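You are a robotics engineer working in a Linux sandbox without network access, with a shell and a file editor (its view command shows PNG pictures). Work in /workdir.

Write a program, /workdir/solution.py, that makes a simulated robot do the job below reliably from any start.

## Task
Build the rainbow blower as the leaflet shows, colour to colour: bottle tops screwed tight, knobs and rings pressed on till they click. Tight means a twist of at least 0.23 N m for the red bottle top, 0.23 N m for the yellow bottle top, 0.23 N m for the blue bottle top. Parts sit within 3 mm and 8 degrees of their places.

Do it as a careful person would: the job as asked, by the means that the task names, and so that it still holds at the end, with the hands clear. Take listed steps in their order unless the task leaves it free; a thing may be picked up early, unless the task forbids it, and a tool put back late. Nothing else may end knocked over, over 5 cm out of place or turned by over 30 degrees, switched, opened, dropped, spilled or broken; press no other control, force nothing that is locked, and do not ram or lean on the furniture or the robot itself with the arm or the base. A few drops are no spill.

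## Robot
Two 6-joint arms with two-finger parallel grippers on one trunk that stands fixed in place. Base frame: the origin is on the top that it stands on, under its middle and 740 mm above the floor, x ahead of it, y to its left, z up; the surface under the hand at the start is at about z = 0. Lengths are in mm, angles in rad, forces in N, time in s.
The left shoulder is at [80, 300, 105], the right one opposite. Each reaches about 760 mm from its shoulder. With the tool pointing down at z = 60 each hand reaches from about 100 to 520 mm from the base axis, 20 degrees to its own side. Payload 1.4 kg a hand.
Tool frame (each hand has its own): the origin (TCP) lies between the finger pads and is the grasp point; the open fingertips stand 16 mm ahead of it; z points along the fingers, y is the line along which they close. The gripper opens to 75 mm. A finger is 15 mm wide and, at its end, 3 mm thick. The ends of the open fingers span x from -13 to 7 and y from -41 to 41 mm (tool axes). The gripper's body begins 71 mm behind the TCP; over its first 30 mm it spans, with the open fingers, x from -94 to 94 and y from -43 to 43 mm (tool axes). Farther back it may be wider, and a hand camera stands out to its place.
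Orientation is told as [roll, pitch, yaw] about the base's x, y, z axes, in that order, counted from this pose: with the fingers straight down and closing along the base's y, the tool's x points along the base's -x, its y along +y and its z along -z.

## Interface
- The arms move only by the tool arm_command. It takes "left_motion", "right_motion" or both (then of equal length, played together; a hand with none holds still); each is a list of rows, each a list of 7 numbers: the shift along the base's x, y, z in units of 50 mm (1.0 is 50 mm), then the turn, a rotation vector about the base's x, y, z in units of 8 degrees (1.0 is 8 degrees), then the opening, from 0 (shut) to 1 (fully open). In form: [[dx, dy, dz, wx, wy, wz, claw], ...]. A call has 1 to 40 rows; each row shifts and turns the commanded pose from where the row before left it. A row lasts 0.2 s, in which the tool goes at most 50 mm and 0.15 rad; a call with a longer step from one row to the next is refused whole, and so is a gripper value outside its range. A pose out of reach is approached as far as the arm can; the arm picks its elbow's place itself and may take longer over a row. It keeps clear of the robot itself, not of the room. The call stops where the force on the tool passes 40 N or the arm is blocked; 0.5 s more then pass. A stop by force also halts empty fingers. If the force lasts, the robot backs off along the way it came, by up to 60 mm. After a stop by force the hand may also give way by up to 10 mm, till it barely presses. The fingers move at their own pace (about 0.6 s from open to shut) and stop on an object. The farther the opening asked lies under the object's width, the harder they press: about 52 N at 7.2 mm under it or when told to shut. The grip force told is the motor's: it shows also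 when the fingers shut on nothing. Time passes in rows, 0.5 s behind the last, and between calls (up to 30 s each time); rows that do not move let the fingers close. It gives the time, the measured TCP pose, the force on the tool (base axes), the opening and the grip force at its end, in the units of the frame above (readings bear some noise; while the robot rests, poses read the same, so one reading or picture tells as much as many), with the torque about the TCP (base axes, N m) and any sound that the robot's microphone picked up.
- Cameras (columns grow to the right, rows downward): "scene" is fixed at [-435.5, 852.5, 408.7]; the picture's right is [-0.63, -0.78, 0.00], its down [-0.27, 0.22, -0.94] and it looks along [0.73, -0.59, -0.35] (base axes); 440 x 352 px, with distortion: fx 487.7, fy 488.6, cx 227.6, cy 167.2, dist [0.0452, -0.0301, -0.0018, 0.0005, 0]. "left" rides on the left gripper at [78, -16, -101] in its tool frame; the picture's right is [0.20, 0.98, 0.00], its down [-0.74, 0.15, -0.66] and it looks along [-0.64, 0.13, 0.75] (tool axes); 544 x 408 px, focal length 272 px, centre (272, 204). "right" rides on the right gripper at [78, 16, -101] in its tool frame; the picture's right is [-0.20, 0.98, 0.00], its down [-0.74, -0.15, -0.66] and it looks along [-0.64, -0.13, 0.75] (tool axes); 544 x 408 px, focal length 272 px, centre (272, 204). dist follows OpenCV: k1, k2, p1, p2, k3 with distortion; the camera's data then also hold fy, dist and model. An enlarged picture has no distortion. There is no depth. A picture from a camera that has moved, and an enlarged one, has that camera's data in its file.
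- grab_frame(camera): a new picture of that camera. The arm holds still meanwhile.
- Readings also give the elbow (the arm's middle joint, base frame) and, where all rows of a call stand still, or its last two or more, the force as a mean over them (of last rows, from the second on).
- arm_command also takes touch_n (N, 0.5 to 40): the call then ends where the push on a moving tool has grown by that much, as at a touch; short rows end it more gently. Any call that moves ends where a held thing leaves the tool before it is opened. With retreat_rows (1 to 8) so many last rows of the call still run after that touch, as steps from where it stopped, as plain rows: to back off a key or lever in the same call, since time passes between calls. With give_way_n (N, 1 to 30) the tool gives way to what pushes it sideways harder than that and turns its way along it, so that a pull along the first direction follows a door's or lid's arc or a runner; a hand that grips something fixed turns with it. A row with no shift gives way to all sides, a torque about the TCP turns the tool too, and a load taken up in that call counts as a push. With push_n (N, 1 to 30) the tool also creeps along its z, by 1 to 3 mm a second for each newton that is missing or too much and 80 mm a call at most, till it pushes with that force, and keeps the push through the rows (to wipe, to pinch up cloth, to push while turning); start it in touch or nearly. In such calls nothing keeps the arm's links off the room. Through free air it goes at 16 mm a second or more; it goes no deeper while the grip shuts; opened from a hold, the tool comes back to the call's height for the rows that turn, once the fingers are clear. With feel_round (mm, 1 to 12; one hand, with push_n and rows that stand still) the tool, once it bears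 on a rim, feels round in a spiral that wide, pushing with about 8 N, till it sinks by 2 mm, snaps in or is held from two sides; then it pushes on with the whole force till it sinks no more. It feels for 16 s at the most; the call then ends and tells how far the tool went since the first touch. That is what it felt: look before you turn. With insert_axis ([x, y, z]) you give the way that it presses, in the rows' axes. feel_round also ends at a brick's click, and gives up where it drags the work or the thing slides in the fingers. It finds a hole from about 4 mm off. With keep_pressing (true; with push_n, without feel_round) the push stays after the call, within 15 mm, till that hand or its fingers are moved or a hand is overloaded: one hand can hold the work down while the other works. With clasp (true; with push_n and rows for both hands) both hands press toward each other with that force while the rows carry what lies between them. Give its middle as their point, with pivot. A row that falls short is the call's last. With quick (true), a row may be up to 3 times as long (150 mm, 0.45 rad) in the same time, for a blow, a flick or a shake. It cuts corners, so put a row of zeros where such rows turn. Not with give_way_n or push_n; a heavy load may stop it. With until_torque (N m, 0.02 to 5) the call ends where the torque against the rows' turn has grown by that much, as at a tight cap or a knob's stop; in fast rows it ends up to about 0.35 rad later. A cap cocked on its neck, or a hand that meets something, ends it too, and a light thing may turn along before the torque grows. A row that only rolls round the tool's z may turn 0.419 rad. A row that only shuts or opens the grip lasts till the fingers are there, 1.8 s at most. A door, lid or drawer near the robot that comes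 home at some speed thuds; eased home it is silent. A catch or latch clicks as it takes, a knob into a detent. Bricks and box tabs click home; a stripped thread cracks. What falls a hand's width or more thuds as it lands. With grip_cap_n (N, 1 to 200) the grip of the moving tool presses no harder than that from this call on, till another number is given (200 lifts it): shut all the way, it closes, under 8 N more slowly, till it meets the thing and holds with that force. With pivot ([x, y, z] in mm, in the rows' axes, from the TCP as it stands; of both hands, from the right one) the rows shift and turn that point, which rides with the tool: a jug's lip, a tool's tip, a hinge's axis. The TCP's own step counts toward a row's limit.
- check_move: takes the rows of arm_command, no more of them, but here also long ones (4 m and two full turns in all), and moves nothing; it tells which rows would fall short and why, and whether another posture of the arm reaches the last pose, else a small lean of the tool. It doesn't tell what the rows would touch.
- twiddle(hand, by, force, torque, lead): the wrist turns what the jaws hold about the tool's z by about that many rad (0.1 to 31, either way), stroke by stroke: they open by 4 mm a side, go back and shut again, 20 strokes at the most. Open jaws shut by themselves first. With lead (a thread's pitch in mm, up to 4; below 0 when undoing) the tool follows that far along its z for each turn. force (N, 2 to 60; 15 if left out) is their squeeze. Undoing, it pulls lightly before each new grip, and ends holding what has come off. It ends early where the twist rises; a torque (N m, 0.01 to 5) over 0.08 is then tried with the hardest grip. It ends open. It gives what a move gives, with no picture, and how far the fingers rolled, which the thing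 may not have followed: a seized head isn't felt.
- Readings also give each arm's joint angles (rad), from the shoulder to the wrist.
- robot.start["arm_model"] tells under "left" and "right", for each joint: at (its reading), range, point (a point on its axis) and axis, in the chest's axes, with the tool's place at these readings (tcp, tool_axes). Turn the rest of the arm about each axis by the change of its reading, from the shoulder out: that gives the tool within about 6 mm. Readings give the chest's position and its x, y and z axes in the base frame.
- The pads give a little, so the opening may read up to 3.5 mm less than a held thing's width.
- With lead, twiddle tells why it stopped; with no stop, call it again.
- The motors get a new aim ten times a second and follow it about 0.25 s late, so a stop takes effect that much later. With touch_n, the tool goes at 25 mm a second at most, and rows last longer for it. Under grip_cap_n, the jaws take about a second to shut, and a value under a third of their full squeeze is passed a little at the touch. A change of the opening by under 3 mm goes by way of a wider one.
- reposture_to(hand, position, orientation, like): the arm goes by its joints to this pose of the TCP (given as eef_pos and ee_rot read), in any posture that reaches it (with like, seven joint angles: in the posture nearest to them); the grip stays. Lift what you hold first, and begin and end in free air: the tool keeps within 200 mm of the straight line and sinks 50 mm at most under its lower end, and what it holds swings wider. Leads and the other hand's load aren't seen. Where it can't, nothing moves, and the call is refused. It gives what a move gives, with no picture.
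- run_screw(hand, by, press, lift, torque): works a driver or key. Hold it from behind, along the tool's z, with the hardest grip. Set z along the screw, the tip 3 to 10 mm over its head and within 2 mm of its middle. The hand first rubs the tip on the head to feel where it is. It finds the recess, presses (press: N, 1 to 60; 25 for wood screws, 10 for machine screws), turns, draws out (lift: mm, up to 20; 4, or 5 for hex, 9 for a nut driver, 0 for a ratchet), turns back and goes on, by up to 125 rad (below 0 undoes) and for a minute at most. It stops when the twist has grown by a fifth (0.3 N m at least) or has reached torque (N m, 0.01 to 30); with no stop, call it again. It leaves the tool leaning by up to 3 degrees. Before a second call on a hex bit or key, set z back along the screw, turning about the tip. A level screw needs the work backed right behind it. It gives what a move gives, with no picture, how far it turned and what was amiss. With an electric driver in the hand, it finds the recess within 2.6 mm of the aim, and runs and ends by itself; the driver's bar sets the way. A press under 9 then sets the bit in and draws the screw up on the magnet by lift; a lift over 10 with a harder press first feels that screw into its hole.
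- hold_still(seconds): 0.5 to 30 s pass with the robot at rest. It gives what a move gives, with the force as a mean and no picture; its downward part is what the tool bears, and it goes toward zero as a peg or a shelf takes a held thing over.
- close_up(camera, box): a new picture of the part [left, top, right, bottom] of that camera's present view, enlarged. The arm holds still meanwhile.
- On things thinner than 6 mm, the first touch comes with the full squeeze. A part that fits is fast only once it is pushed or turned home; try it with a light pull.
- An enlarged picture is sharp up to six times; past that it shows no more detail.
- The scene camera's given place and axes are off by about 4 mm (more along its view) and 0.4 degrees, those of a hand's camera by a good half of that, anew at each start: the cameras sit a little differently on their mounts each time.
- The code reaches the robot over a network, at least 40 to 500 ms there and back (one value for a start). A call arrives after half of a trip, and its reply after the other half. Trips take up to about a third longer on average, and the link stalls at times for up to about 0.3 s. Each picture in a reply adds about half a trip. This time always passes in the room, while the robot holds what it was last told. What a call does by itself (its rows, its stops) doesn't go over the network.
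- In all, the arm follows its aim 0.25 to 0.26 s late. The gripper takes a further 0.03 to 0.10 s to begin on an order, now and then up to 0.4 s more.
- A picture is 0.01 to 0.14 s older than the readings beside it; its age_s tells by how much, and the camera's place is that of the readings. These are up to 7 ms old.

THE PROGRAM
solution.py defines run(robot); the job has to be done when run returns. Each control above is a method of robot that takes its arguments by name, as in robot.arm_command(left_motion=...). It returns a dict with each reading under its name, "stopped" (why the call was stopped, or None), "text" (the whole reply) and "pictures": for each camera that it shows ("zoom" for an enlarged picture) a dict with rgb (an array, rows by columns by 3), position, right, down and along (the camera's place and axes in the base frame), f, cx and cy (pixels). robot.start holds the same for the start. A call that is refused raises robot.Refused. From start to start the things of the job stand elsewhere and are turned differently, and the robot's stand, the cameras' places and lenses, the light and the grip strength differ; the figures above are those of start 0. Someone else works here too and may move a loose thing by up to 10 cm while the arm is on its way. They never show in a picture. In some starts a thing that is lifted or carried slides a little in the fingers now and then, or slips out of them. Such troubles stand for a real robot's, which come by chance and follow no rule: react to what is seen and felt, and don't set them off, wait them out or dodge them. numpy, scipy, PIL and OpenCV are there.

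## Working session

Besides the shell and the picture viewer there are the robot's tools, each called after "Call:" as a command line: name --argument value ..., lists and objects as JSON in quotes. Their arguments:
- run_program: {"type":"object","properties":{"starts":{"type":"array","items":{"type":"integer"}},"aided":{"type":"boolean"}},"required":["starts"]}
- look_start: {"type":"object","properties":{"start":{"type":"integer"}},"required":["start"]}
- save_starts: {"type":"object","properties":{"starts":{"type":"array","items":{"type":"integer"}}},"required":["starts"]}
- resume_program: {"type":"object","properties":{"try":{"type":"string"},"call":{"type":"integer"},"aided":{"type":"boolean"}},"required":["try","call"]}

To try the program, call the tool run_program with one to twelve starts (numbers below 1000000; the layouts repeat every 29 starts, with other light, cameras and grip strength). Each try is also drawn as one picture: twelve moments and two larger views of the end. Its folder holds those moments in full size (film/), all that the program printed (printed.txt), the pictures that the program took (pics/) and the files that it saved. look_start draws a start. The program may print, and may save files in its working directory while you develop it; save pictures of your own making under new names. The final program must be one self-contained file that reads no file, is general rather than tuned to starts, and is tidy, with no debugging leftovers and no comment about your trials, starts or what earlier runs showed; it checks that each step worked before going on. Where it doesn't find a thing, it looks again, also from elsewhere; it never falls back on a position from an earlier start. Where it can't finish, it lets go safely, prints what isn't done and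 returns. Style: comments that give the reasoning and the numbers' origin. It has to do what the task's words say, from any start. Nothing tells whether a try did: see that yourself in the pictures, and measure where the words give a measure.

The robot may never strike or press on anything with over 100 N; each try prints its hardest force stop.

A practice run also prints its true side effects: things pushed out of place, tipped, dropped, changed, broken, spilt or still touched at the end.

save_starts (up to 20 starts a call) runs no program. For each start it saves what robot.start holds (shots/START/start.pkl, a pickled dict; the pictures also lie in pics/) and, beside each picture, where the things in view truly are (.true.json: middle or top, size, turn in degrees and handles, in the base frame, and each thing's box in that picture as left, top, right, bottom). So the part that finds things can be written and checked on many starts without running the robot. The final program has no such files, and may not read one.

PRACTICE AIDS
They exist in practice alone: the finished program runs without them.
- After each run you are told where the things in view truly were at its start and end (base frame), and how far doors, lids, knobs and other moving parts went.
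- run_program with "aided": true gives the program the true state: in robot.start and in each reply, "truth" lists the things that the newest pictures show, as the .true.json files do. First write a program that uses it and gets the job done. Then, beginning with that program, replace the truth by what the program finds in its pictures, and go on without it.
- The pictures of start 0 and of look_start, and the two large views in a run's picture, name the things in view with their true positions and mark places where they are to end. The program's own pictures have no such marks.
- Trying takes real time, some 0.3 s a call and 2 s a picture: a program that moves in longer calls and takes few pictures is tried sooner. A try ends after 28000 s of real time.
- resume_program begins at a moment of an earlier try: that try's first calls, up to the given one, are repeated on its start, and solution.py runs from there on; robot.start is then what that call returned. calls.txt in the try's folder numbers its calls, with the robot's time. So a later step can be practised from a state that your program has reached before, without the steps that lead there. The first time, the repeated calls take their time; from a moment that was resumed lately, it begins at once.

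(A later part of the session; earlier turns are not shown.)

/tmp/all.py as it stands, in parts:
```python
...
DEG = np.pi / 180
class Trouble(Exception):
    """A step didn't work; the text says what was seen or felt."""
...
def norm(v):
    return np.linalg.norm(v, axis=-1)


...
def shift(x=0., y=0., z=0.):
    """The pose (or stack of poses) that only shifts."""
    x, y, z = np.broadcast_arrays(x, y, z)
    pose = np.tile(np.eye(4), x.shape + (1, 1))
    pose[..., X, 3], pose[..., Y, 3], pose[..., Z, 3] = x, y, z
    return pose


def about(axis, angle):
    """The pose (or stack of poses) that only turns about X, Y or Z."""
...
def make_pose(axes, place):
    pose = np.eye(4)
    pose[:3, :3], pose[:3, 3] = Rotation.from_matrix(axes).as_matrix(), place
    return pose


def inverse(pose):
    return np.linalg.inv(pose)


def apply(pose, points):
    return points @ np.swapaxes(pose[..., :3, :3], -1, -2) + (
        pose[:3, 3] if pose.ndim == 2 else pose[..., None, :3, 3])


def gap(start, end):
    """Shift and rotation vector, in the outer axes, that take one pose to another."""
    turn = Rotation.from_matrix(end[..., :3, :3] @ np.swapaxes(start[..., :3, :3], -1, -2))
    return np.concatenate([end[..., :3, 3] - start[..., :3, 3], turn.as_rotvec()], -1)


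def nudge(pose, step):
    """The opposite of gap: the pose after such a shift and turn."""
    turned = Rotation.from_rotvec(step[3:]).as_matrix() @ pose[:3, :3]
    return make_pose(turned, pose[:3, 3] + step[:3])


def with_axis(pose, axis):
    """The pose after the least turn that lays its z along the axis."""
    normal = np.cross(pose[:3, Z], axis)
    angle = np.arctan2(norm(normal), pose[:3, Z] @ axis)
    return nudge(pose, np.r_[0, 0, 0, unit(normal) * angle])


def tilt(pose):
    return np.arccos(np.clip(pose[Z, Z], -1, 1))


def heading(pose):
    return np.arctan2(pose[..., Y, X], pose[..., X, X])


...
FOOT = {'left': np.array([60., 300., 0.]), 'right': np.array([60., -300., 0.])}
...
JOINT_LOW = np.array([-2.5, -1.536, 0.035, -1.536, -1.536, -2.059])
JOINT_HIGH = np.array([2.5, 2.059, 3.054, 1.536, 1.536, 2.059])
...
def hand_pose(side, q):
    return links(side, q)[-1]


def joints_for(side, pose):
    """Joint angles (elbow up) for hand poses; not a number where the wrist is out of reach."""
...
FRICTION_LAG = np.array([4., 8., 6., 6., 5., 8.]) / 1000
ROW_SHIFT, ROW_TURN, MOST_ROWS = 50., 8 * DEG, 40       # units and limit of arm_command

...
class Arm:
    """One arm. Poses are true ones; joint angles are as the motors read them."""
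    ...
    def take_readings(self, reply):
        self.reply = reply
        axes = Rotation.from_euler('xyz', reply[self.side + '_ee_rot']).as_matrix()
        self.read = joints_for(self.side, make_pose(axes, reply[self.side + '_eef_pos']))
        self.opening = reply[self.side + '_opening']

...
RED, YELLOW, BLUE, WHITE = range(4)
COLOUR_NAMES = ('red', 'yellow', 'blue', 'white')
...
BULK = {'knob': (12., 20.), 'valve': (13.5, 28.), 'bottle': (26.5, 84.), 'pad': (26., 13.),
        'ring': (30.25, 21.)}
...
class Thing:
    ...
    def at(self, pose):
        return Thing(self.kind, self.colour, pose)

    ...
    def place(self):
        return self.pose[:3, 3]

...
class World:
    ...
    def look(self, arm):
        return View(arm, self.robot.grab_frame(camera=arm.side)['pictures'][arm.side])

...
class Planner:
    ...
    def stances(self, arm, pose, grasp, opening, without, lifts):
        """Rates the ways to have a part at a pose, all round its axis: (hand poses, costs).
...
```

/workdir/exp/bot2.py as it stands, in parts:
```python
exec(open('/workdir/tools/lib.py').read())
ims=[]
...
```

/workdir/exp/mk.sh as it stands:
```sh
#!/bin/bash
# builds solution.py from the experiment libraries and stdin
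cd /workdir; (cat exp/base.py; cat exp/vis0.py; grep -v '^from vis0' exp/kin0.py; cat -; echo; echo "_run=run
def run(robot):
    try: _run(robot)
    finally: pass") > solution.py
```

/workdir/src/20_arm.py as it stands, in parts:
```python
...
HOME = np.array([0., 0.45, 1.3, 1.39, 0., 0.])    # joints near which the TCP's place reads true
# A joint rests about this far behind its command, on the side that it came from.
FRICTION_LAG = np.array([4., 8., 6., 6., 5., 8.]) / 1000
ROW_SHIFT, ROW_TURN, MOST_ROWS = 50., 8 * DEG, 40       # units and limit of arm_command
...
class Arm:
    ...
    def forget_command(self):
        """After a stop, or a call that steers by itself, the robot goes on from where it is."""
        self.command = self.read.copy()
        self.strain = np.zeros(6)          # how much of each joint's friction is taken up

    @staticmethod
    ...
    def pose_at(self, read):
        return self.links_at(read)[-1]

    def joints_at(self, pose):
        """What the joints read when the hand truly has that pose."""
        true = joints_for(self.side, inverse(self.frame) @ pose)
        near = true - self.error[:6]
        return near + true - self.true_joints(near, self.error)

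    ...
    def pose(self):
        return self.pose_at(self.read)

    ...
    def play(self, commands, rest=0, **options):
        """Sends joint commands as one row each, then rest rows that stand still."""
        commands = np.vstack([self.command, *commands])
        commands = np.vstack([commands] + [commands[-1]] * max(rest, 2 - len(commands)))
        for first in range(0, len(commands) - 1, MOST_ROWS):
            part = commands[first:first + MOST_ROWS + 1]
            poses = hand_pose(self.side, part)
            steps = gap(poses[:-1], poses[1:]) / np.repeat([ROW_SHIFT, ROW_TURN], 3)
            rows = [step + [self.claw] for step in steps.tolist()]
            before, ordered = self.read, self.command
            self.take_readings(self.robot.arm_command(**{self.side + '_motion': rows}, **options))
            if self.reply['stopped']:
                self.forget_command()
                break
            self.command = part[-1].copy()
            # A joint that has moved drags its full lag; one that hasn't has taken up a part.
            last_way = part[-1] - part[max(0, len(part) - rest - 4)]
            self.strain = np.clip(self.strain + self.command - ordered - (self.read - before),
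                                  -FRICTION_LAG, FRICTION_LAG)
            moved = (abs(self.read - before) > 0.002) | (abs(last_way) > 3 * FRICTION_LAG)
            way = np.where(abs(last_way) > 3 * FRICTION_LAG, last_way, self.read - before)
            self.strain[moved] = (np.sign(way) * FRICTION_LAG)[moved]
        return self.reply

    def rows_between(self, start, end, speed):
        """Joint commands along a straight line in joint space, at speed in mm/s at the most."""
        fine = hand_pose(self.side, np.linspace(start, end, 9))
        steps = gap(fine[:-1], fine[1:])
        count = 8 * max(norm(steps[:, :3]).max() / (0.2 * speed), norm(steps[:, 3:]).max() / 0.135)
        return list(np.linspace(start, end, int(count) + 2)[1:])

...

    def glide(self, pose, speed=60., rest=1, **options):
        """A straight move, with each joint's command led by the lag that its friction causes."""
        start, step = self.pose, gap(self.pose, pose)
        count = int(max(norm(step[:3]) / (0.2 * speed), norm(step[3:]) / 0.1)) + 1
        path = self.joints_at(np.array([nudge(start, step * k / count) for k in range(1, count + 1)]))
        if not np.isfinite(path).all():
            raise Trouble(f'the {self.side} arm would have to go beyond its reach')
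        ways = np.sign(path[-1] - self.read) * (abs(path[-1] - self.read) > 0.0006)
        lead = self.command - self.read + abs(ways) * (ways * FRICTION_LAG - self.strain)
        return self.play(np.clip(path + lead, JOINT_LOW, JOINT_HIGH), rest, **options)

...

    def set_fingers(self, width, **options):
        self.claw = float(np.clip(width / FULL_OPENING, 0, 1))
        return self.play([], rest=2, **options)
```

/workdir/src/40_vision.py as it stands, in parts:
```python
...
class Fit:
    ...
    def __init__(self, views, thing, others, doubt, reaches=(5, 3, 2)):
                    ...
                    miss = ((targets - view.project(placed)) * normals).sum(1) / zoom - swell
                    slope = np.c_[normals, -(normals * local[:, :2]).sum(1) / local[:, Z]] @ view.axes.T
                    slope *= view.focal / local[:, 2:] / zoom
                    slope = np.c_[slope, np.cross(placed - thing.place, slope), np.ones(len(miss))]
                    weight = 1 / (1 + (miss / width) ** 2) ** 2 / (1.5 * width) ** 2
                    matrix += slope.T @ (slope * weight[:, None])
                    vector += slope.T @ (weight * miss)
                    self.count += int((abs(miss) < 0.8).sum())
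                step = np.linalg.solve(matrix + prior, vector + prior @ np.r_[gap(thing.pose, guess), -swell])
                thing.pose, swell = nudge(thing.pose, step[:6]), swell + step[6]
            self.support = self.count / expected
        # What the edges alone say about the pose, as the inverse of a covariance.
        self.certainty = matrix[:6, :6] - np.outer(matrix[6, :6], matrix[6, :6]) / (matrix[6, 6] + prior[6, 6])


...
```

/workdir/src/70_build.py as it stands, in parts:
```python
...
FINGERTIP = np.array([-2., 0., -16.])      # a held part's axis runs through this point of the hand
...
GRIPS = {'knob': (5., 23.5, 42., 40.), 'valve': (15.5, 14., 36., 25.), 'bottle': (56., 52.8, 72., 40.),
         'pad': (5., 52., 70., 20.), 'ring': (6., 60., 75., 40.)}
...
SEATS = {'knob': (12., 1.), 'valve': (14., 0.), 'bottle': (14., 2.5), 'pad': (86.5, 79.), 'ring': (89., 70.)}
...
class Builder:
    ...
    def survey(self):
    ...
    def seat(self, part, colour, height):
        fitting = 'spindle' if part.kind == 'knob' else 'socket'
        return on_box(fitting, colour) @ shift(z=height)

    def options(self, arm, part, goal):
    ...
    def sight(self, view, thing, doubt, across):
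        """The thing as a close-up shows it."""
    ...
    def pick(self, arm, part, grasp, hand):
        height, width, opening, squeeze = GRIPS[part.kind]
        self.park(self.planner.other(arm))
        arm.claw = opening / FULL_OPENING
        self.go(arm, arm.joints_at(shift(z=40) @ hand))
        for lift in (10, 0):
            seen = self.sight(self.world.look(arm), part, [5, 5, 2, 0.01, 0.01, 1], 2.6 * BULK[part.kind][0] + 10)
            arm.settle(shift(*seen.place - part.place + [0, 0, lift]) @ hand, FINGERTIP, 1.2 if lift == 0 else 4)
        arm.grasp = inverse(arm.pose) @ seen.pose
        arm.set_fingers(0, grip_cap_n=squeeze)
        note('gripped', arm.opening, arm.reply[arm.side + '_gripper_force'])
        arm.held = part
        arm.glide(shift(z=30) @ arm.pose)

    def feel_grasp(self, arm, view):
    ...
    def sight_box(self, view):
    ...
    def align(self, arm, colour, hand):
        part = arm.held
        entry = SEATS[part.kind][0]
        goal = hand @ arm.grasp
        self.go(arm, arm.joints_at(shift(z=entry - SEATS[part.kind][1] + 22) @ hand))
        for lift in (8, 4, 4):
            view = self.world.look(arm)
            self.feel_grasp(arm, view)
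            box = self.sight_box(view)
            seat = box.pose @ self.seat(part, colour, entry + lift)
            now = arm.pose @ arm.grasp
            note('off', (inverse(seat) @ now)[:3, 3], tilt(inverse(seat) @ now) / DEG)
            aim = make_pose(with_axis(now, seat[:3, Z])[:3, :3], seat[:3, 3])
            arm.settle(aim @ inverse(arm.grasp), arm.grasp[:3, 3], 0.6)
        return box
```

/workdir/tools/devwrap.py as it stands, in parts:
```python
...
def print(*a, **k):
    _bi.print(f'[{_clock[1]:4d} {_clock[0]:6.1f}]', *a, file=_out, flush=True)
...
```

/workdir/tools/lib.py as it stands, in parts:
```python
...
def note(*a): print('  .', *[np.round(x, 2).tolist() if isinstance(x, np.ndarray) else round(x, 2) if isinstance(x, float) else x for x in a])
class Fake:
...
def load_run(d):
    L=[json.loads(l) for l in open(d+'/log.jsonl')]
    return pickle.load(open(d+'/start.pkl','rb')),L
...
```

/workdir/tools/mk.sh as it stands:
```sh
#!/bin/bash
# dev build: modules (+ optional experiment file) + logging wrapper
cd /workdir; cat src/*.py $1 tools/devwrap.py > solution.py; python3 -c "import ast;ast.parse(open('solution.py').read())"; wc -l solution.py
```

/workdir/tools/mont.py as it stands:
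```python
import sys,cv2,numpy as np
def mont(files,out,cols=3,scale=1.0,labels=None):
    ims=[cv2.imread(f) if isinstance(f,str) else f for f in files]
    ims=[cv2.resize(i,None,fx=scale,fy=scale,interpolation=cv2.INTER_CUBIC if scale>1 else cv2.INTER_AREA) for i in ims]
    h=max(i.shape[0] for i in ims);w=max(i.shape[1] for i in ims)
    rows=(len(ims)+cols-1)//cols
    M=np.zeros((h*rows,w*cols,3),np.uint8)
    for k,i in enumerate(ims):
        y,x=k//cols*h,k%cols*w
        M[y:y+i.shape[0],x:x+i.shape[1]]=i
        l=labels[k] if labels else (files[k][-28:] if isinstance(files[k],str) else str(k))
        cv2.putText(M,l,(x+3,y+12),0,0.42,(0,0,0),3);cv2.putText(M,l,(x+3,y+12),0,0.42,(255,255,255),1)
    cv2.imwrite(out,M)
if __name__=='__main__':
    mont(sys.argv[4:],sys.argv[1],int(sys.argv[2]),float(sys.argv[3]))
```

```bash
cd /workdir && grep -v 'settle' runs/012_start0/out.txt | cut -c16-170 | sed -n 4,75p
```

```text
ed knob 3.886822133707937 left 8 [189. -21.  -0.]
 . sight red knob 0.97 0.45 71 [0.95, -2.91, 0.59]
 . sight red knob 0.97 0.6 92 [1.57, -3.31, -0.46]
 . gripped 22.7 35.3
 . grasp red knob 0.5 30 [0.36, 0.71, 0.33, -0.85, -0.14, -9.62] [-5.76, -0.27, -20.09]
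 . box 0.99 348 [1.97, 0.59, 0.39, 0.06, -0.33, -0.02]
 . off [1.6, -3.9, 17.06] 1.18
 . grasp red knob 0.0 0 [-0.03, 0.01, -0.0, 0.74, 0.0, 4.58] [-5.79, -0.26, -20.09]
 . box 0.98 339 [2.31, 0.11, 0.39, 0.19, -0.32, -0.09]
 . off [0.31, -1.7, 4.5] 0.11
 . grasp red knob 0.56 29 [-0.43, -0.07, 0.57, 0.86, -0.23, 5.82] [-6.22, -0.32, -19.52]
 . box 0.97 319 [2.6, 0.91, 0.18, 0.18, -0.25, 0.09]
 . off [0.91, -3.35, -1.07] 0.57
 .    TRUE red tap knob [278.0, 330.0, 58.0] 1 [48.0, 68.0] -87.0
 . before [0.68, -1.96, 16.35] [1.6, 0.4, 1.5] [-0.01, -0.06, -0.04] None []
 . down [-0.47, -0.09, 11.77] [0.1, -0.2, 1.5] [0.04, 0.01, -0.02] None []
 . down [-0.48, -0.04, 10.94] [-0.1, -1.0, 1.5] [0.0, 0.04, 0.03] None []
 . down [-0.15, -0.22, 6.87] [0.5, -0.7, -0.2] [0.02, 0.03, -0.04] None []
 . down [-0.18, 0.15, 4.64] [0.4, 0.1, 1.0] [0.09, 0.01, -0.03] None []
 . down [0.09, 0.39, 1.24] [0.6, -0.6, 2.2] [0.02, 0.03, -0.03] None []
 . down [-0.01, 0.34, -0.09] [0.5, -1.3, 4.8] [0.18, 0.15, -0.01] None ['heard: snap']
 . down [0.46, 0.48, -0.29] [1.3, 0.5, 8.0] [0.06, 0.18, -0.04] None []
 . down [0.36, 0.48, -0.49] [0.8, -0.2, 10.3] [0.1, 0.19, -0.02] None []
 .    TRUE red tap knob [280.0, 330.0, 42.0] 1 [32.0, 53.0] -87.0
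 . grasp red knob 0.61 50 [0.27, 0.14, -0.19, 1.5, -0.24, 5.46] [-5.95, -0.18, -19.71]
 . box 0.98 321 [2.96, 0.34, -0.66, 0.04, -0.25, -0.05]
 . in [-0.18, 0.09, 0.44] [0.8, -0.2, 10.3] [0.1, 0.19, -0.02] None []
 .    TRUE red tap knob [280.0, 330.0, 42.0] 0 [32.0, 52.0] -87.0
lue knob 4.400662681231916 left 8 [109. -41.  -0.]
 . sight blue knob 0.97 0.43 67 [0.87, -3.45, 0.15]
 . sight blue knob 0.97 0.35 53 [1.33, -3.61, -0.23]
 . gripped 23.1 36.0
 . grasp blue knob 0.55 36 [-0.29, -1.53, 0.45, -0.4, -0.35, -0.42] [-1.25, -0.02, -21.42]
 . box 0.99 321 [2.14, -1.9, -0.16, -0.1, -0.3, 0.01]
 . off [-2.4, 1.82, 14.33] 1.54
 . grasp blue knob 0.67 33 [-0.18, -0.07, 0.24, -0.94, -0.17, -6.02] [-1.43, -0.09, -21.17]
 . box 0.99 310 [2.54, -2.64, -0.09, 0.0, -0.33, -0.15]
 . off [-1.85, -2.15, 4.69] 0.55
 . grasp blue knob 0.7 35 [-0.27, -0.26, 0.35, 0.62, -0.42, 5.42] [-1.69, -0.36, -20.83]
 . box 0.99 310 [2.38, -1.95, -0.35, -0.16, -0.33, 0.08]
 . off [0.63, -0.59, -0.22] 0.4
 .    TRUE blue tap knob [269.0, 138.0, 58.0] 0 [48.0, 68.0] -168.0
 . before [1.8, 1.23, 16.79] [2.0, -1.1, 0.8] [0.03, 0.0, -0.01] None []
 . down [0.26, -0.15, 13.25] [0.5, -0.2, 1.6] [-0.03, 0.01, 0.0] None []
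 . down [0.05, -0.61, 10.32] [0.6, 0.3, 1.3] [0.01, 0.03, -0.02] None []
 . down [0.55, -0.43, 6.71] [0.8, -0.7, 1.6] [-0.01, 0.05, -0.02] None []
 . down [0.57, -0.39, 3.6] [-0.5, 0.6, 1.0] [-0.02, 0.04, -0.04] None []
 . down [0.29, -0.5, 1.99] [0.3, 0.1, 1.8] [-0.02, 0.03, 0.02] None []
 . down [0.25, -0.88, 0.82] [-0.1, 2.1, 5.8] [-0.1, -0.06, -0.02] None ['heard: snap']
 . down [0.35, -0.96, 0.62] [0.4, 0.1, 7.8] [-0.04, -0.03, -0.04] None []
 . down [0.29, -1.11, 0.49] [-0.1, 0.1, 11.0] [-0.08, 0.0, -0.02] None []
 .    TRUE blue tap knob [267.0, 140.0, 42.0] 0 [32.0, 52.0] -168.0
 . grasp blue knob 0.69 53 [0.21, 0.03, -0.08, 0.97, 0.1, 3.6] [-1.48, -0.32, -20.91]
 . box 0.97 284 [2.34, -2.84, -0.87, 0.06, -0.34, -0.1]
 . in [-0.46, -0.61, 1.32] [-0.1, 0.1, 11.0] [-0.08, 0.0, -0.02] None []
 .    TRUE blue tap knob [267.0, 140.0, 42.0] 0 [32.0, 52.0] -168.0
heck valve 3.661559626626114 left 8 [341. 530.  -0.]
 . sight check valve 0.0 0.0 0 [0.0, 0.0, 0.0]
 . sight check valve 0.0 0.0 0 [0.0, 0.0, 0.0]
 . gripped 0.0 14.5
 . grasp check valve 0.0 0 [0.0, 0.0, -0.0, 0.0, 0.0, 0.0] [-4.55, 0.47, -30.55]
 . box 0.97 278 [1.96, -0.2, 0.23, 0.08, -0.4, -0.1]
 . off [-3.94, -0.39, 14.22] 0.34
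 . grasp check valve 0.0 0 [0.0, -0.0, 0.0, 0.0, -0.0, 0.0] [-4.55, 0.47, -30.55]
 . box 0.97 286 [2.62, -1.1, 0.18, 0.1, -0.44, -0.18]
 . off [1.29, -2.66, 3.35] 0.62
 . grasp check valve 0.0 0 [0.0, 0.0, 0.0, 0.0, -0.0, 0.0] [-4.55, 0.47, -30.55]
 . box 0.98 286 [2.74, 0.47, 0.2, 0.1, -0.57, 0.09]
 . off [2.65, -1.11, 0.67] 0.55
 . before [0.76, 1.46, 17.92] [-1.6, 0.5, 0.5] [0.03, 0.04, -0.03] None []
 . down [0.37, 1.7, 13.31] [0.2, 0.0, 0.7] [0.06, 0.0, -0.03] None []
 . down [0.78, 1.35, 10.81] [-0.2, -0.5, 1.1] [0.03, 0.04, 0.03] None []
```

```bash
cd /workdir && python3 tools/mont.py view/a.png 4 0.6 runs/012_start12/p00{52,53,55,56,64,65,71,77}.png runs/012_start12/p0{110,111,155,156}.png
```

```text
(no output)
```

View /workdir/view/a.png

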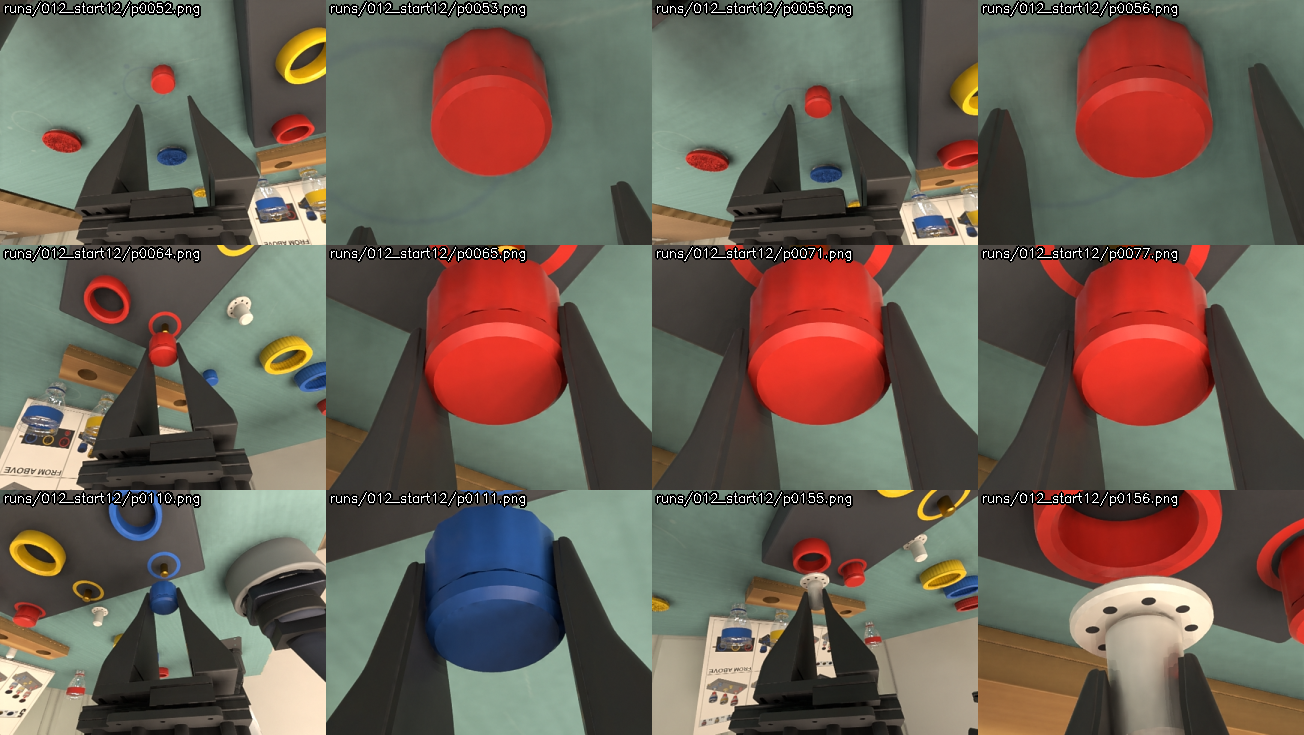

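```bash
cd /workdir && cat > exp/fric.py <<'E'
exec(open('/workdir/tools/lib.py').read())
for d in sys.argv[1:]:
    s,L=load_run(d);A={k:Arm(Fake(s),k) for k in FOOT};C={k:hand_pose(k,a.read) for k,a in A.items()};D=[]
    for r in L:
        if r['call']!='arm_command': continue
        side='left' if 'left_motion' in r['args'] else 'right';a=A[side];b=a.read.copy();c0=joints_for(side,C[side]);rows=np.array(r['args'][side+'_motion'])
        for row in rows: C[side]=nudge(C[side],row[:6]*np.repeat([50,8*DEG],3))
        a.take_readings(r);c=joints_for(side,C[side])
        if r['stopped']: C[side]=hand_pose(side,a.read);continue
        if len(rows)<=6 and abs(r[side+'_force'][2])<3: D.append(np.r_[a.read-b,c-a.read,c-c0,c0-b]*1000)
    D=np.array(D);print(d,len(D))
    for j in range(6):
        mv,lag=D[:,j],D[:,6+j];o=[]
        for lo,hi in((-99,-12),(-12,-5),(-5,-1.5),(-1.5,1.5),(1.5,5),(5,12),(12,99)):
            m=(mv>lo)&(mv<=hi);o.append(f'{m.sum():2d}:{lag[m].mean():5.1f}±{lag[m].std():3.1f}' if m.sum() else ' '*13)
        m=abs(mv)<1.5
        print(j,' | '.join(o),' stuck range',lag[m].min().round(),lag[m].max().round())
E
python3 exp/fric.py runs/012_start{0,10,12}
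```

```text
runs/012_start0 99
0  2: -8.5±1.7 | 16: -3.3±3.4 | 15: -2.7±3.1 | 30: -3.5±3.0 | 15: -0.5±4.0 | 19:  1.9±2.9 |  2:  5.0±0.2  stuck range -8.0 3.0
1 11: -8.0±4.2 |  3: -5.2±1.9 | 15: -4.7±10.1 | 24:  1.7±8.4 | 15:  6.1±4.2 | 19:  6.5±3.3 | 12:  9.0±4.9  stuck range -12.0 14.0
2  5: -7.6±5.4 |  7: -6.7±4.9 | 13: -8.0±6.2 | 20:  1.1±7.5 |  5:  9.4±5.7 | 25:  6.6±4.1 | 19:  4.6±6.1  stuck range -11.0 13.0
3 33: -5.6±4.8 | 19: -8.0±4.1 |  3: -4.4±5.4 |  6:  0.6±3.9 |  3: -0.4±1.5 | 11: -1.0±6.1 | 13:  0.4±3.1  stuck range -7.0 6.0
4  3: -6.4±3.1 | 11: -4.2±2.1 | 17: -3.7±2.8 | 37: -0.9±3.8 | 19:  2.0±3.9 | 11:  4.2±2.1 |  1:  2.2±0.0  stuck range -6.0 9.0
5 16: -5.6±2.9 | 14: -5.4±3.8 | 12: -2.1±3.9 | 19:  2.5±3.2 |  6:  1.6±4.6 | 10:  4.2±3.2 | 22:  3.7±3.5  stuck range -7.0 8.0
runs/012_start10 50
0  2: -0.3±0.6 |  7: -3.2±1.7 |  7: -0.8±2.8 | 14: -0.4±2.1 | 13:  1.9±2.9 |  5:  3.8±1.2 |  2:  2.7±1.1  stuck range -3.0 2.0
1  2:-11.3±6.0 |               |  8: -4.4±10.3 | 11:  2.4±8.2 | 13:  8.4±5.6 |  9: 10.1±3.2 |  7:  8.2±4.4  stuck range -10.0 15.0
2  4: -9.4±0.9 |  5: -7.5±4.1 |  6: -6.2±6.1 |  5: -1.7±9.8 |  6:  1.5±2.6 | 10: 10.5±5.7 | 11:  4.0±5.7  stuck range -16.0 7.0
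3 19: -0.4±10.6 |  6: -2.1±10.7 |  3: -1.4±2.2 |  3:  4.2±5.0 |  5:  6.4±3.6 |  3:  2.3±2.3 |  6:  2.3±2.7  stuck range -3.0 9.0
4  3: -1.1±3.1 |  5: -1.7±1.6 | 10: -2.4±1.7 | 15: -2.7±2.8 |  8:  3.8±3.1 |  6:  4.4±1.6 |  3:  3.5±2.7  stuck range -6.0 4.0
5  5: -2.9±1.9 |  8: -3.8±2.4 |  4: -3.2±2.5 | 15: -2.4±4.4 |  4:  1.5±3.6 |  7:  4.1±1.7 |  7:  5.5±3.2  stuck range -10.0 7.0
runs/012_start12 95
0               | 16: -1.9±2.7 | 11:  0.6±3.0 | 30:  1.9±2.5 | 21:  2.8±3.2 | 14:  3.2±3.2 |  1:  6.9±0.0  stuck range -5.0 8.0
1  7: -6.2±7.2 |  8: -8.4±3.3 |  8: -6.2±8.7 | 24:  1.4±9.7 | 17:  6.7±5.8 | 17:  5.2±4.8 | 12:  6.5±5.0  stuck range -17.0 14.0
2  3:-12.1±1.4 |  8: -6.4±2.5 | 11: -7.3±4.8 | 15:  0.2±6.7 | 10:  1.1±6.3 | 22:  4.3±3.2 | 17:  3.8±4.0  stuck range -13.0 10.0
3 33: -3.3±4.8 | 16: -6.1±3.1 |  3: -3.9±4.8 |  7: -4.4±4.6 |  6: -2.6±6.1 | 11:  2.2±1.8 |  8:  2.8±2.1  stuck range -13.0 1.0
4  2: -4.7±2.5 | 17: -3.6±2.4 | 18: -2.1±3.4 | 30: -0.4±5.3 | 14:  3.3±3.8 | 11:  5.0±2.9 |  3:  3.4±1.6  stuck range -10.0 12.0
5 20: -4.3±2.9 |  9: -2.2±2.3 |  6: -0.9±5.2 | 25: -1.8±3.2 |  7:  1.8±1.7 |  8:  5.9±1.8 | 19:  2.7±3.0  stuck range -8.0 5.0
```

```bash
cd /workdir && python3 - <<'E'
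p='src/20_arm.py';s=open(p).read()
s=s.replace("""# A joint rests about this far behind its command, on the side that it came from.
FRICTION_LAG = np.array([4., 8., 6., 6., 5., 8.]) / 1000""","""# Friction keeps a joint about this far behind its command, on the side that it came from.
FRICTION_LAG = np.array([2.5, 6., 5., 3., 3., 3.]) / 1000""")
s=s.replace("""        self.strain = np.zeros(6)          # how much of each joint's friction is taken up
""","""        self.ways = np.zeros(6)            # the sense in which each joint was last driven
""")
old=s[s.index("            before, ordered = self.read, self.command"):s.index("    def rows_between")]
new='''            self.take_readings(self.robot.arm_command(**{self.side + '_motion': rows}, **options))
            if self.reply['stopped']:
                self.forget_command()
                break
            self.command = part[-1].copy()
            for command in part:
                driven = abs(self.command - command) > FRICTION_LAG
                self.ways[driven] = np.sign(self.command - command)[driven]
        return self.reply

'''
s=s.replace(old,new)
old=s[s.index("    def glide"):s.index("    def set_fingers")]
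new='''    def follow(self, path, rest=1, **options):
        """Takes the joints through those readings; one that turns back gets its lag on top."""
        if not np.isfinite(path).all():
            raise Trouble(f'the {self.side} arm would have to go beyond its reach')
        commands, ways, mark = [], self.ways.copy(), self.read.copy()
        for joints in path:
            driven = abs(joints - mark) > FRICTION_LAG / 2
            ways[driven], mark[driven] = np.sign(joints - mark)[driven], joints[driven]
            commands.append(self.command + joints - self.read + (ways - self.ways) * FRICTION_LAG)
        return self.play(np.clip(commands, JOINT_LOW, JOINT_HIGH), rest, **options)

    def glide(self, pose, speed=60., rest=1, **options):
        """A straight move of the hand."""
        start, step = self.pose, gap(self.pose, pose)
        count = int(max(norm(step[:3]) / (0.2 * speed), norm(step[3:]) / 0.1)) + 1
        path = self.joints_at(np.array([nudge(start, step * k / count) for k in range(1, count + 1)]))
        return self.follow(path, rest, **options)

    def trim(self, point, aim, within):
        """Brings a point of the hand straight above or below the aim.

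        Only the wrist is used: the large joints stick and slip by about 2 mm of the hand's way,
        the wrist's by a third of that, and the half degree of tilt doesn't matter."""
        trials = np.vstack([np.zeros(6), np.eye(6)[3:5] / 100])
        for _ in range(3):
            here, *there = apply(self.pose_at(self.read + trials), point[None])[:, 0, :2]
            note('trim', aim[:2] - here)
            if norm(aim[:2] - here) < within or self.reply['stopped']:
                break
            self.follow([self.read + np.linalg.solve((there - here).T, aim[:2] - here) @ trials[1:]])

    def settle(self, pose, point, within, speed=60.):
        """Glides to a pose and trims it for a point of the hand."""
        aim = apply(pose, point)
        for _ in range(2):
            self.glide(pose, speed)
            miss = aim - apply(self.pose, point)
            note('settle', miss)
            if self.reply['stopped'] or (abs(miss[Z]) < 2 and norm(miss) < 4):
                break
        self.trim(point, aim, within)

'''
s=s.replace(old,new)
open(p,'w').write(s)
p='src/40_vision.py';s=open(p).read()
s=s.replace("""                step = np.linalg.solve(matrix + prior, vector""","""                # Nothing shows how a round thing is turned about its own axis; that stays as it is.
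                spin = np.r_[0, 0, 0, thing.pose[:3, Z], 0] * (0 if thing.kind == 'box' else 1e3)
                step = np.linalg.solve(matrix + prior + np.outer(spin, spin), vector""")
open(p,'w').write(s)
p='src/70_build.py';s=open(p).read()
s=s.replace("2.6 * BULK[part.kind][0] + 10","2.2 * BULK[part.kind][0] + 40")
s=s.replace("for lift in (8, 4, 4):","for lift in (10, 3):")
open(p,'w').write(s)
E
cat > exp/e2.py <<'E'
def tr(robot,part):
    for t in robot.truth or []:
        if t['name']=='air box': note('   TRUE box',t['centre'],t['yaw'])
        if t['name'].endswith(str(part).split()[-1]) and (part.kind=='valve' or t['name'].startswith(COLOUR_NAMES[part.colour])):
            if part.kind!='valve' or t['centre'][2]>20: note('   TRUE',t['name'],t['centre'],t['tilt'],t['foot_top_z'],t['yaw'])
def status(B,arm,box,part,colour,tag):
    r=arm.reply;rel=inverse(box.pose@B.seat(part,colour,0))@arm.pose@arm.grasp
    note(tag,rel[:3,3].round(1),round(heading(rel)/DEG),np.array(r[arm.side+'_force']),np.array(r[arm.side+'_torque']),r['stopped'] or '',[l for l in r['text'].split('\n') if not l.startswith(('left','right','chest','time'))] or '')
def stroke(B,arm,part,goal,grasp):
    hands,cost=B.planner.stances(arm,goal,grasp,66,(part,),(0,12))
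    ok=np.isfinite(cost);n=len(ok);best=(0,0)
    for i in range(n):
        k=0
        while k<n and ok[(i-k)%n]: k+=1
        best=max(best,(k,i))
    return hands[best[1]],(best[0]-1)*7.5*DEG
def run(robot):
    B=Builder(robot);B.survey();W=B.world
    def best(part,colour):
        goal=W.box.pose@B.seat(part,colour,SEATS[part.kind][1])
        return min((o for a in W.arms for o in B.options(a,part,goal)),key=lambda o:o[0])+(part,goal)
    colour=min(range(3),key=lambda c:sum(best(p,c)[0] for p in W.parts if p.colour==c and p.kind!='knob'))
    for kind in ('valve','bottle','pad','ring'):
        cost,arm,grasp,take,put,part,goal=min((best(p,colour) for p in W.parts if p.kind==kind and p.colour in(WHITE,colour)),key=lambda o:o[0])
        print(part,cost,arm.side,round(tilt(grasp)/DEG),part.place.round())
        if not np.isfinite(cost): return
        B.pick(arm,part,grasp,take)
        if arm.opening<5: return
        if kind=='bottle': put,span=stroke(B,arm,part,goal,arm.grasp);note('span',span/DEG)
        box=B.align(arm,colour,put)
        v=W.look(arm);tr(robot,part)
        status(B,arm,box,part,colour,'before')
        for k in range(16):
            arm.glide(shift(z=-3)@arm.pose,speed=15,rest=2)
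            status(B,arm,box,part,colour,'down')
            if arm.reply['stopped'] or arm.reply[arm.side+'_force'][2]>(28 if kind=='ring' else 5) or 'snap' in arm.reply['text']: break
        v=W.look(arm);tr(robot,part);B.feel_grasp(arm,v);box=B.sight_box(v);status(B,arm,box,part,colour,'in')
        if kind=='bottle':
          for n in range(5):
            start=arm.pose;ax=arm.pose@arm.grasp;ax=shift(*ax[:3,3]);tight=False;turned=0
            while turned<span-20*DEG:
                path=arm.joints_at(ax@about(Z,-np.linspace(0,20*DEG,5)[1:])@inverse(ax)@shift(z=-0.1)@arm.pose)
                arm.follow(path,rest=2);turned+=20*DEG
                status(B,arm,box,part,colour,'turn')
                if arm.reply['stopped'] or arm.reply[arm.side+'_torque'][2]>0.35: tight=True;break
            v=W.look(arm);tr(robot,part);B.feel_grasp(arm,v);box=B.sight_box(v)
            if tight: break
            arm.glide(shift(z=4)@arm.pose);arm.set_fingers(70)
            ax=box.pose@B.seat(part,colour,0)
            arm.follow(arm.joints_at(ax@about(Z,np.linspace(0,turned,int(turned/.1)+2)[1:])@inverse(ax)@arm.pose))
            v=W.look(arm);tr(robot,part)
            seen=B.sight(v,part.at(arm.pose@arm.grasp),[3,3,3,.02,.02,1],100)
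            arm.settle(make_pose(with_axis(seen.pose,[0,0,1])[:3,:3],seen.place)@inverse(grasp),FINGERTIP,1)
            arm.grasp=inverse(arm.pose)@seen.pose
            arm.set_fingers(0);status(B,arm,box,part,colour,'regrip')
            arm.glide(shift(z=-4)@arm.pose);status(B,arm,box,part,colour,'pressed')
        arm.set_fingers(min(75,GRIPS[kind][1]+14))
        part.pose=goal;arm.held=None
        arm.glide(shift(z=40)@arm.pose)
        v=W.look(arm);tr(robot,part)
E
tools/mk.sh exp/e2.py
```

```text
1397 solution.py
```

Call:
run_program --starts '[3,10,12]' --aided true

```text
start 3: the program ran to its end; ended at 116 s after 79 calls; force stops 0; side effects: rb base is still touched; picture: runs/013_start3/film.png
truly, at the start (base frame, mm): air box middle [310.0, -147.0, 23.0], turned -98.0 degrees; check valve middle [492.0, 112.0, 14.0], turned 151.0 degrees; red terry pad middle [160.0, -377.0, 7.0], turned 61.0 degrees; check valve middle [216.0, 154.0, 14.0], turned 164.0 degrees; yellow terry pad middle [352.0, -378.0, 7.0], turned -23.0 degrees; check valve middle [213.0, 238.0, 14.0], turned 105.0 degrees; blue terry pad middle [207.0, -462.0, 7.0], turned -159.0 degrees; red bottle top middle [135.0, -182.0, 42.0], turned -178.0 degrees; red clamp ring middle [375.0, 84.0, 11.0], turned 64.0 degrees; yellow tap knob middle [525.0, -475.0, 10.0], turned 21.0 degrees; yellow bottle top middle [455.0, -394.0, 42.0], turned -101.0 degrees; yellow clamp ring middle [139.0, -43.0, 11.0], turned 128.0 degrees; blue tap knob middle [313.0, -536.0, 10.0], turned -155.0 degrees; blue bottle top middle [517.0, -162.0, 42.0], turned -1.0 degrees; blue clamp ring middle [383.0, 232.0, 11.0], turned 31.0 degrees; bottle top holder middle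 [445.0, -150.0, 11.0], turned -90.0 degrees
truly, at the end (base frame, mm): air box middle [306.0, -139.0, 27.0], turned -100.0 degrees; check valve middle [327.0, -134.0, 52.0], turned 111.0 degrees; red terry pad middle [160.0, -377.0, 7.0], turned 61.0 degrees; yellow terry pad middle [352.0, -378.0, 7.0], turned -23.0 degrees; check valve middle [213.0, 238.0, 14.0], turned 105.0 degrees; blue terry pad middle [207.0, -462.0, 7.0], turned -159.0 degrees; red bottle top middle [135.0, -182.0, 42.0], turned -178.0 degrees; red clamp ring middle [375.0, 84.0, 11.0], turned 64.0 degrees; yellow tap knob middle [525.0, -475.0, 10.0], turned 21.0 degrees; yellow bottle top middle [455.0, -394.0, 42.0], turned -101.0 degrees; yellow clamp ring middle [139.0, -43.0, 11.0], turned 128.0 degrees; blue tap knob middle [313.0, -536.0, 10.0], turned -155.0 degrees; blue bottle top middle [517.0, -162.0, 42.0], turned -1.0 degrees; blue clamp ring middle [383.0, 232.0, 11.0], turned 31.0 degrees; bottle top holder middle [445.0, -150.0, 11.0], turned -90.0 degrees; leaflet middle [676.0, -196.0, 133.0], turned -95.0 degrees
real 160 cpu 21 sim 116 calls 79

start 10: the program ran to its end; ended at 209 s after 123 calls; force stops 0; side effects: none; picture: runs/013_start10/film.png
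truly, at the start (base frame, mm): air box middle [225.0, -76.0, 23.0], turned 141.0 degrees; check valve middle [470.0, 95.0, 14.0], turned -86.0 degrees; red terry pad middle [408.0, -434.0, 7.0], turned -7.0 degrees; check valve middle [109.0, 114.0, 14.0], turned 70.0 degrees; yellow terry pad middle [305.0, -457.0, 7.0], turned 177.0 degrees; check valve middle [228.0, 238.0, 14.0], turned -78.0 degrees; blue terry pad middle [338.0, -330.0, 7.0], turned -133.0 degrees; red tap knob middle [554.0, -231.0, 10.0], turned 93.0 degrees; red bottle top middle [433.0, 38.0, 42.0], turned 87.0 degrees; red clamp ring middle [321.0, 353.0, 11.0], turned 166.0 degrees; yellow tap knob middle [477.0, -284.0, 10.0], turned -3.0 degrees; yellow bottle top middle [549.0, -169.0, 42.0], turned -75.0 degrees; yellow clamp ring middle [401.0, 151.0, 11.0], turned 7.0 degrees; blue tap knob middle [178.0, -426.0, 10.0], turned 109.0 degrees; blue bottle top middle [535.0, 152.0, 42.0], turned 65.0 degrees; blue clamp ring middle [264.0, 123.0, 11.0], turned -6.0 degrees
truly, at the end (base frame, mm): air box middle [225.0, -76.0, 23.0], turned 141.0 degrees; check valve middle [470.0, 95.0, 14.0], turned -86.0 degrees; red terry pad middle [408.0, -434.0, 7.0], turned -7.0 degrees; check valve middle [109.0, 114.0, 14.0], turned 70.0 degrees; yellow terry pad middle [305.0, -457.0, 7.0], turned 177.0 degrees; check valve middle [292.0, -160.0, 46.0], turned -153.0 degrees; blue terry pad middle [338.0, -330.0, 7.0], turned -133.0 degrees; red tap knob middle [554.0, -231.0, 10.0], turned 93.0 degrees; red bottle top middle [292.0, -160.0, 82.0], turned 26.0 degrees; yellow tap knob middle [477.0, -284.0, 10.0], turned -3.0 degrees; yellow bottle top middle [549.0, -169.0, 42.0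], turned -75.0 degrees; yellow clamp ring middle [401.0, 151.0, 11.0], turned 7.0 degrees; blue tap knob middle [178.0, -426.0, 10.0], turned 109.0 degrees; blue bottle top middle [535.0, 152.0, 42.0], turned 65.0 degrees; bottle top holder middle [442.0, -109.0, 11.0], turned -88.0 degrees; leaflet middle [697.0, -92.0, 133.0], turned -90.0 degrees
e_pose(with_axis(seen.pose,[0,0,1])[:3,:3],seen.place)@inverse(grasp),FINGERTIP,1)
    ~~~~~~~~~~^^^^^^^^^^^^^^^^^^^^^^^^^^^^^^^^^^^^^^^^^^^^^^^^^^^^^^^^^^^^^^^^^^^^^^^^^^^^^^^^^^^^^^
  File "solution.py", line 316, in settle
    self.glide(pose, speed)
    ~~~~~~~~~~^^^^^^^^^^^^^
  File "solution.py", line 297, in glide
    return self.follow(path, rest, **options)
           ~~~~~~~~~~~^^^^^^^^^^^^^^^^^^^^^^^
  File "solution.py", line 284, in follow
    raise Trouble(f'the {self.side} arm would have to go beyond its reach')
<run_path>.Trouble: the left arm would have to go beyond its reach

real 311 cpu 24 sim 208 calls 123

start 12: the program ran to its end; ended at 341 s after 210 calls; force stops 0; side effects: none; picture: runs/013_start12/film.png
truly, at the start (base frame, mm): air box middle [198.0, -124.0, 23.0], turned 179.0 degrees; check valve middle [93.0, 183.0, 14.0], turned -67.0 degrees; check valve middle [512.0, 14.0, 14.0], turned 22.0 degrees; yellow terry pad middle [556.0, -311.0, 7.0], turned 174.0 degrees; check valve middle [255.0, -17.0, 14.0], turned -15.0 degrees; blue terry pad middle [346.0, -313.0, 7.0], turned -169.0 degrees; red tap knob middle [195.0, -259.0, 10.0], turned -52.0 degrees; red bottle top middle [531.0, 233.0, 42.0], turned 67.0 degrees; red clamp ring middle [295.0, 357.0, 11.0], turned -149.0 degrees; yellow tap knob middle [333.0, -425.0, 10.0], turned -87.0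 degrees; yellow bottle top middle [526.0, -84.0, 42.0], turned 174.0 degrees; yellow clamp ring middle [269.0, 98.0, 11.0], turned 131.0 degrees; blue tap knob middle [364.0, 42.0, 10.0], turned 103.0 degrees; blue bottle top middle [532.0, -174.0, 42.0], turned -39.0 degrees; blue clamp ring middle [268.0, 201.0, 11.0], turned -48.0 degrees; bottle top holder middle [445.0, -50.0, 11.0], turned -90.0 degrees
truly, at the end (base frame, mm): air box middle [241.0, -73.0, 23.0], turned 152.0 degrees; check valve middle [93.0, 183.0, 14.0], turned -67.0 degrees; red terry pad middle [228.0, -441.0, 7.0], turned 13.0 degrees; check valve middle [512.0, 14.0, 14.0], turned 22.0 degrees; yellow terry pad middle [556.0, -311.0, 7.0], turned 174.0 degrees; check valve middle [240.0, -97.0, 46.0], turned -58.0 degrees; blue terry pad middle [346.0, -313.0, 7.0], turned -169.0 degrees; red bottle top middle [531.0, 233.0, 42.0], turned 67.0 degrees; red clamp ring middle [295.0, 357.0, 11.0], turned -149.0 degrees; yellow tap knob middle [333.0, -425.0, 10.0], turned -87.0 degrees; yellow bottle top middle [239.0, -97.0, 77.0], turned -95.0 degrees; yellow clamp ring middle [269.0, 98.0, 11.0], turned 131.0 degrees; blue tap knob middle [364.0, 42.0, 10.0], turned 103.0 degrees; blue bottle top middle [532.0, -174.0, 42.0], turned -39.0 degrees; blue clamp ring middle [268.0, 201.0, 11.0], turned -48.0 degrees; bottle top holder middle [445.0, -50.0, 11.0], turned -90.0 degrees
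in play
    self.take_readings(self.robot.arm_command(**{self.side + '_motion': rows}, **options))
                       ~~~~~~~~~~~~~~~~~~~~~~^^^^^^^^^^^^^^^^^^^^^^^^^^^^^^^^^^^^^^^^^^^^
  File "solution.py", line 1375, in call
    t = _time.time(); r = getattr(s._r, name)(**k); _clock[1] += 1
                          ~~~~~~~~~~~~~~~~~~~^^^^^
           ~~~~~~~~~~~~^^
Refused: row 2 steps farther than a row can; nothing moved

real 536 cpu 24 sim 341 calls 209
```

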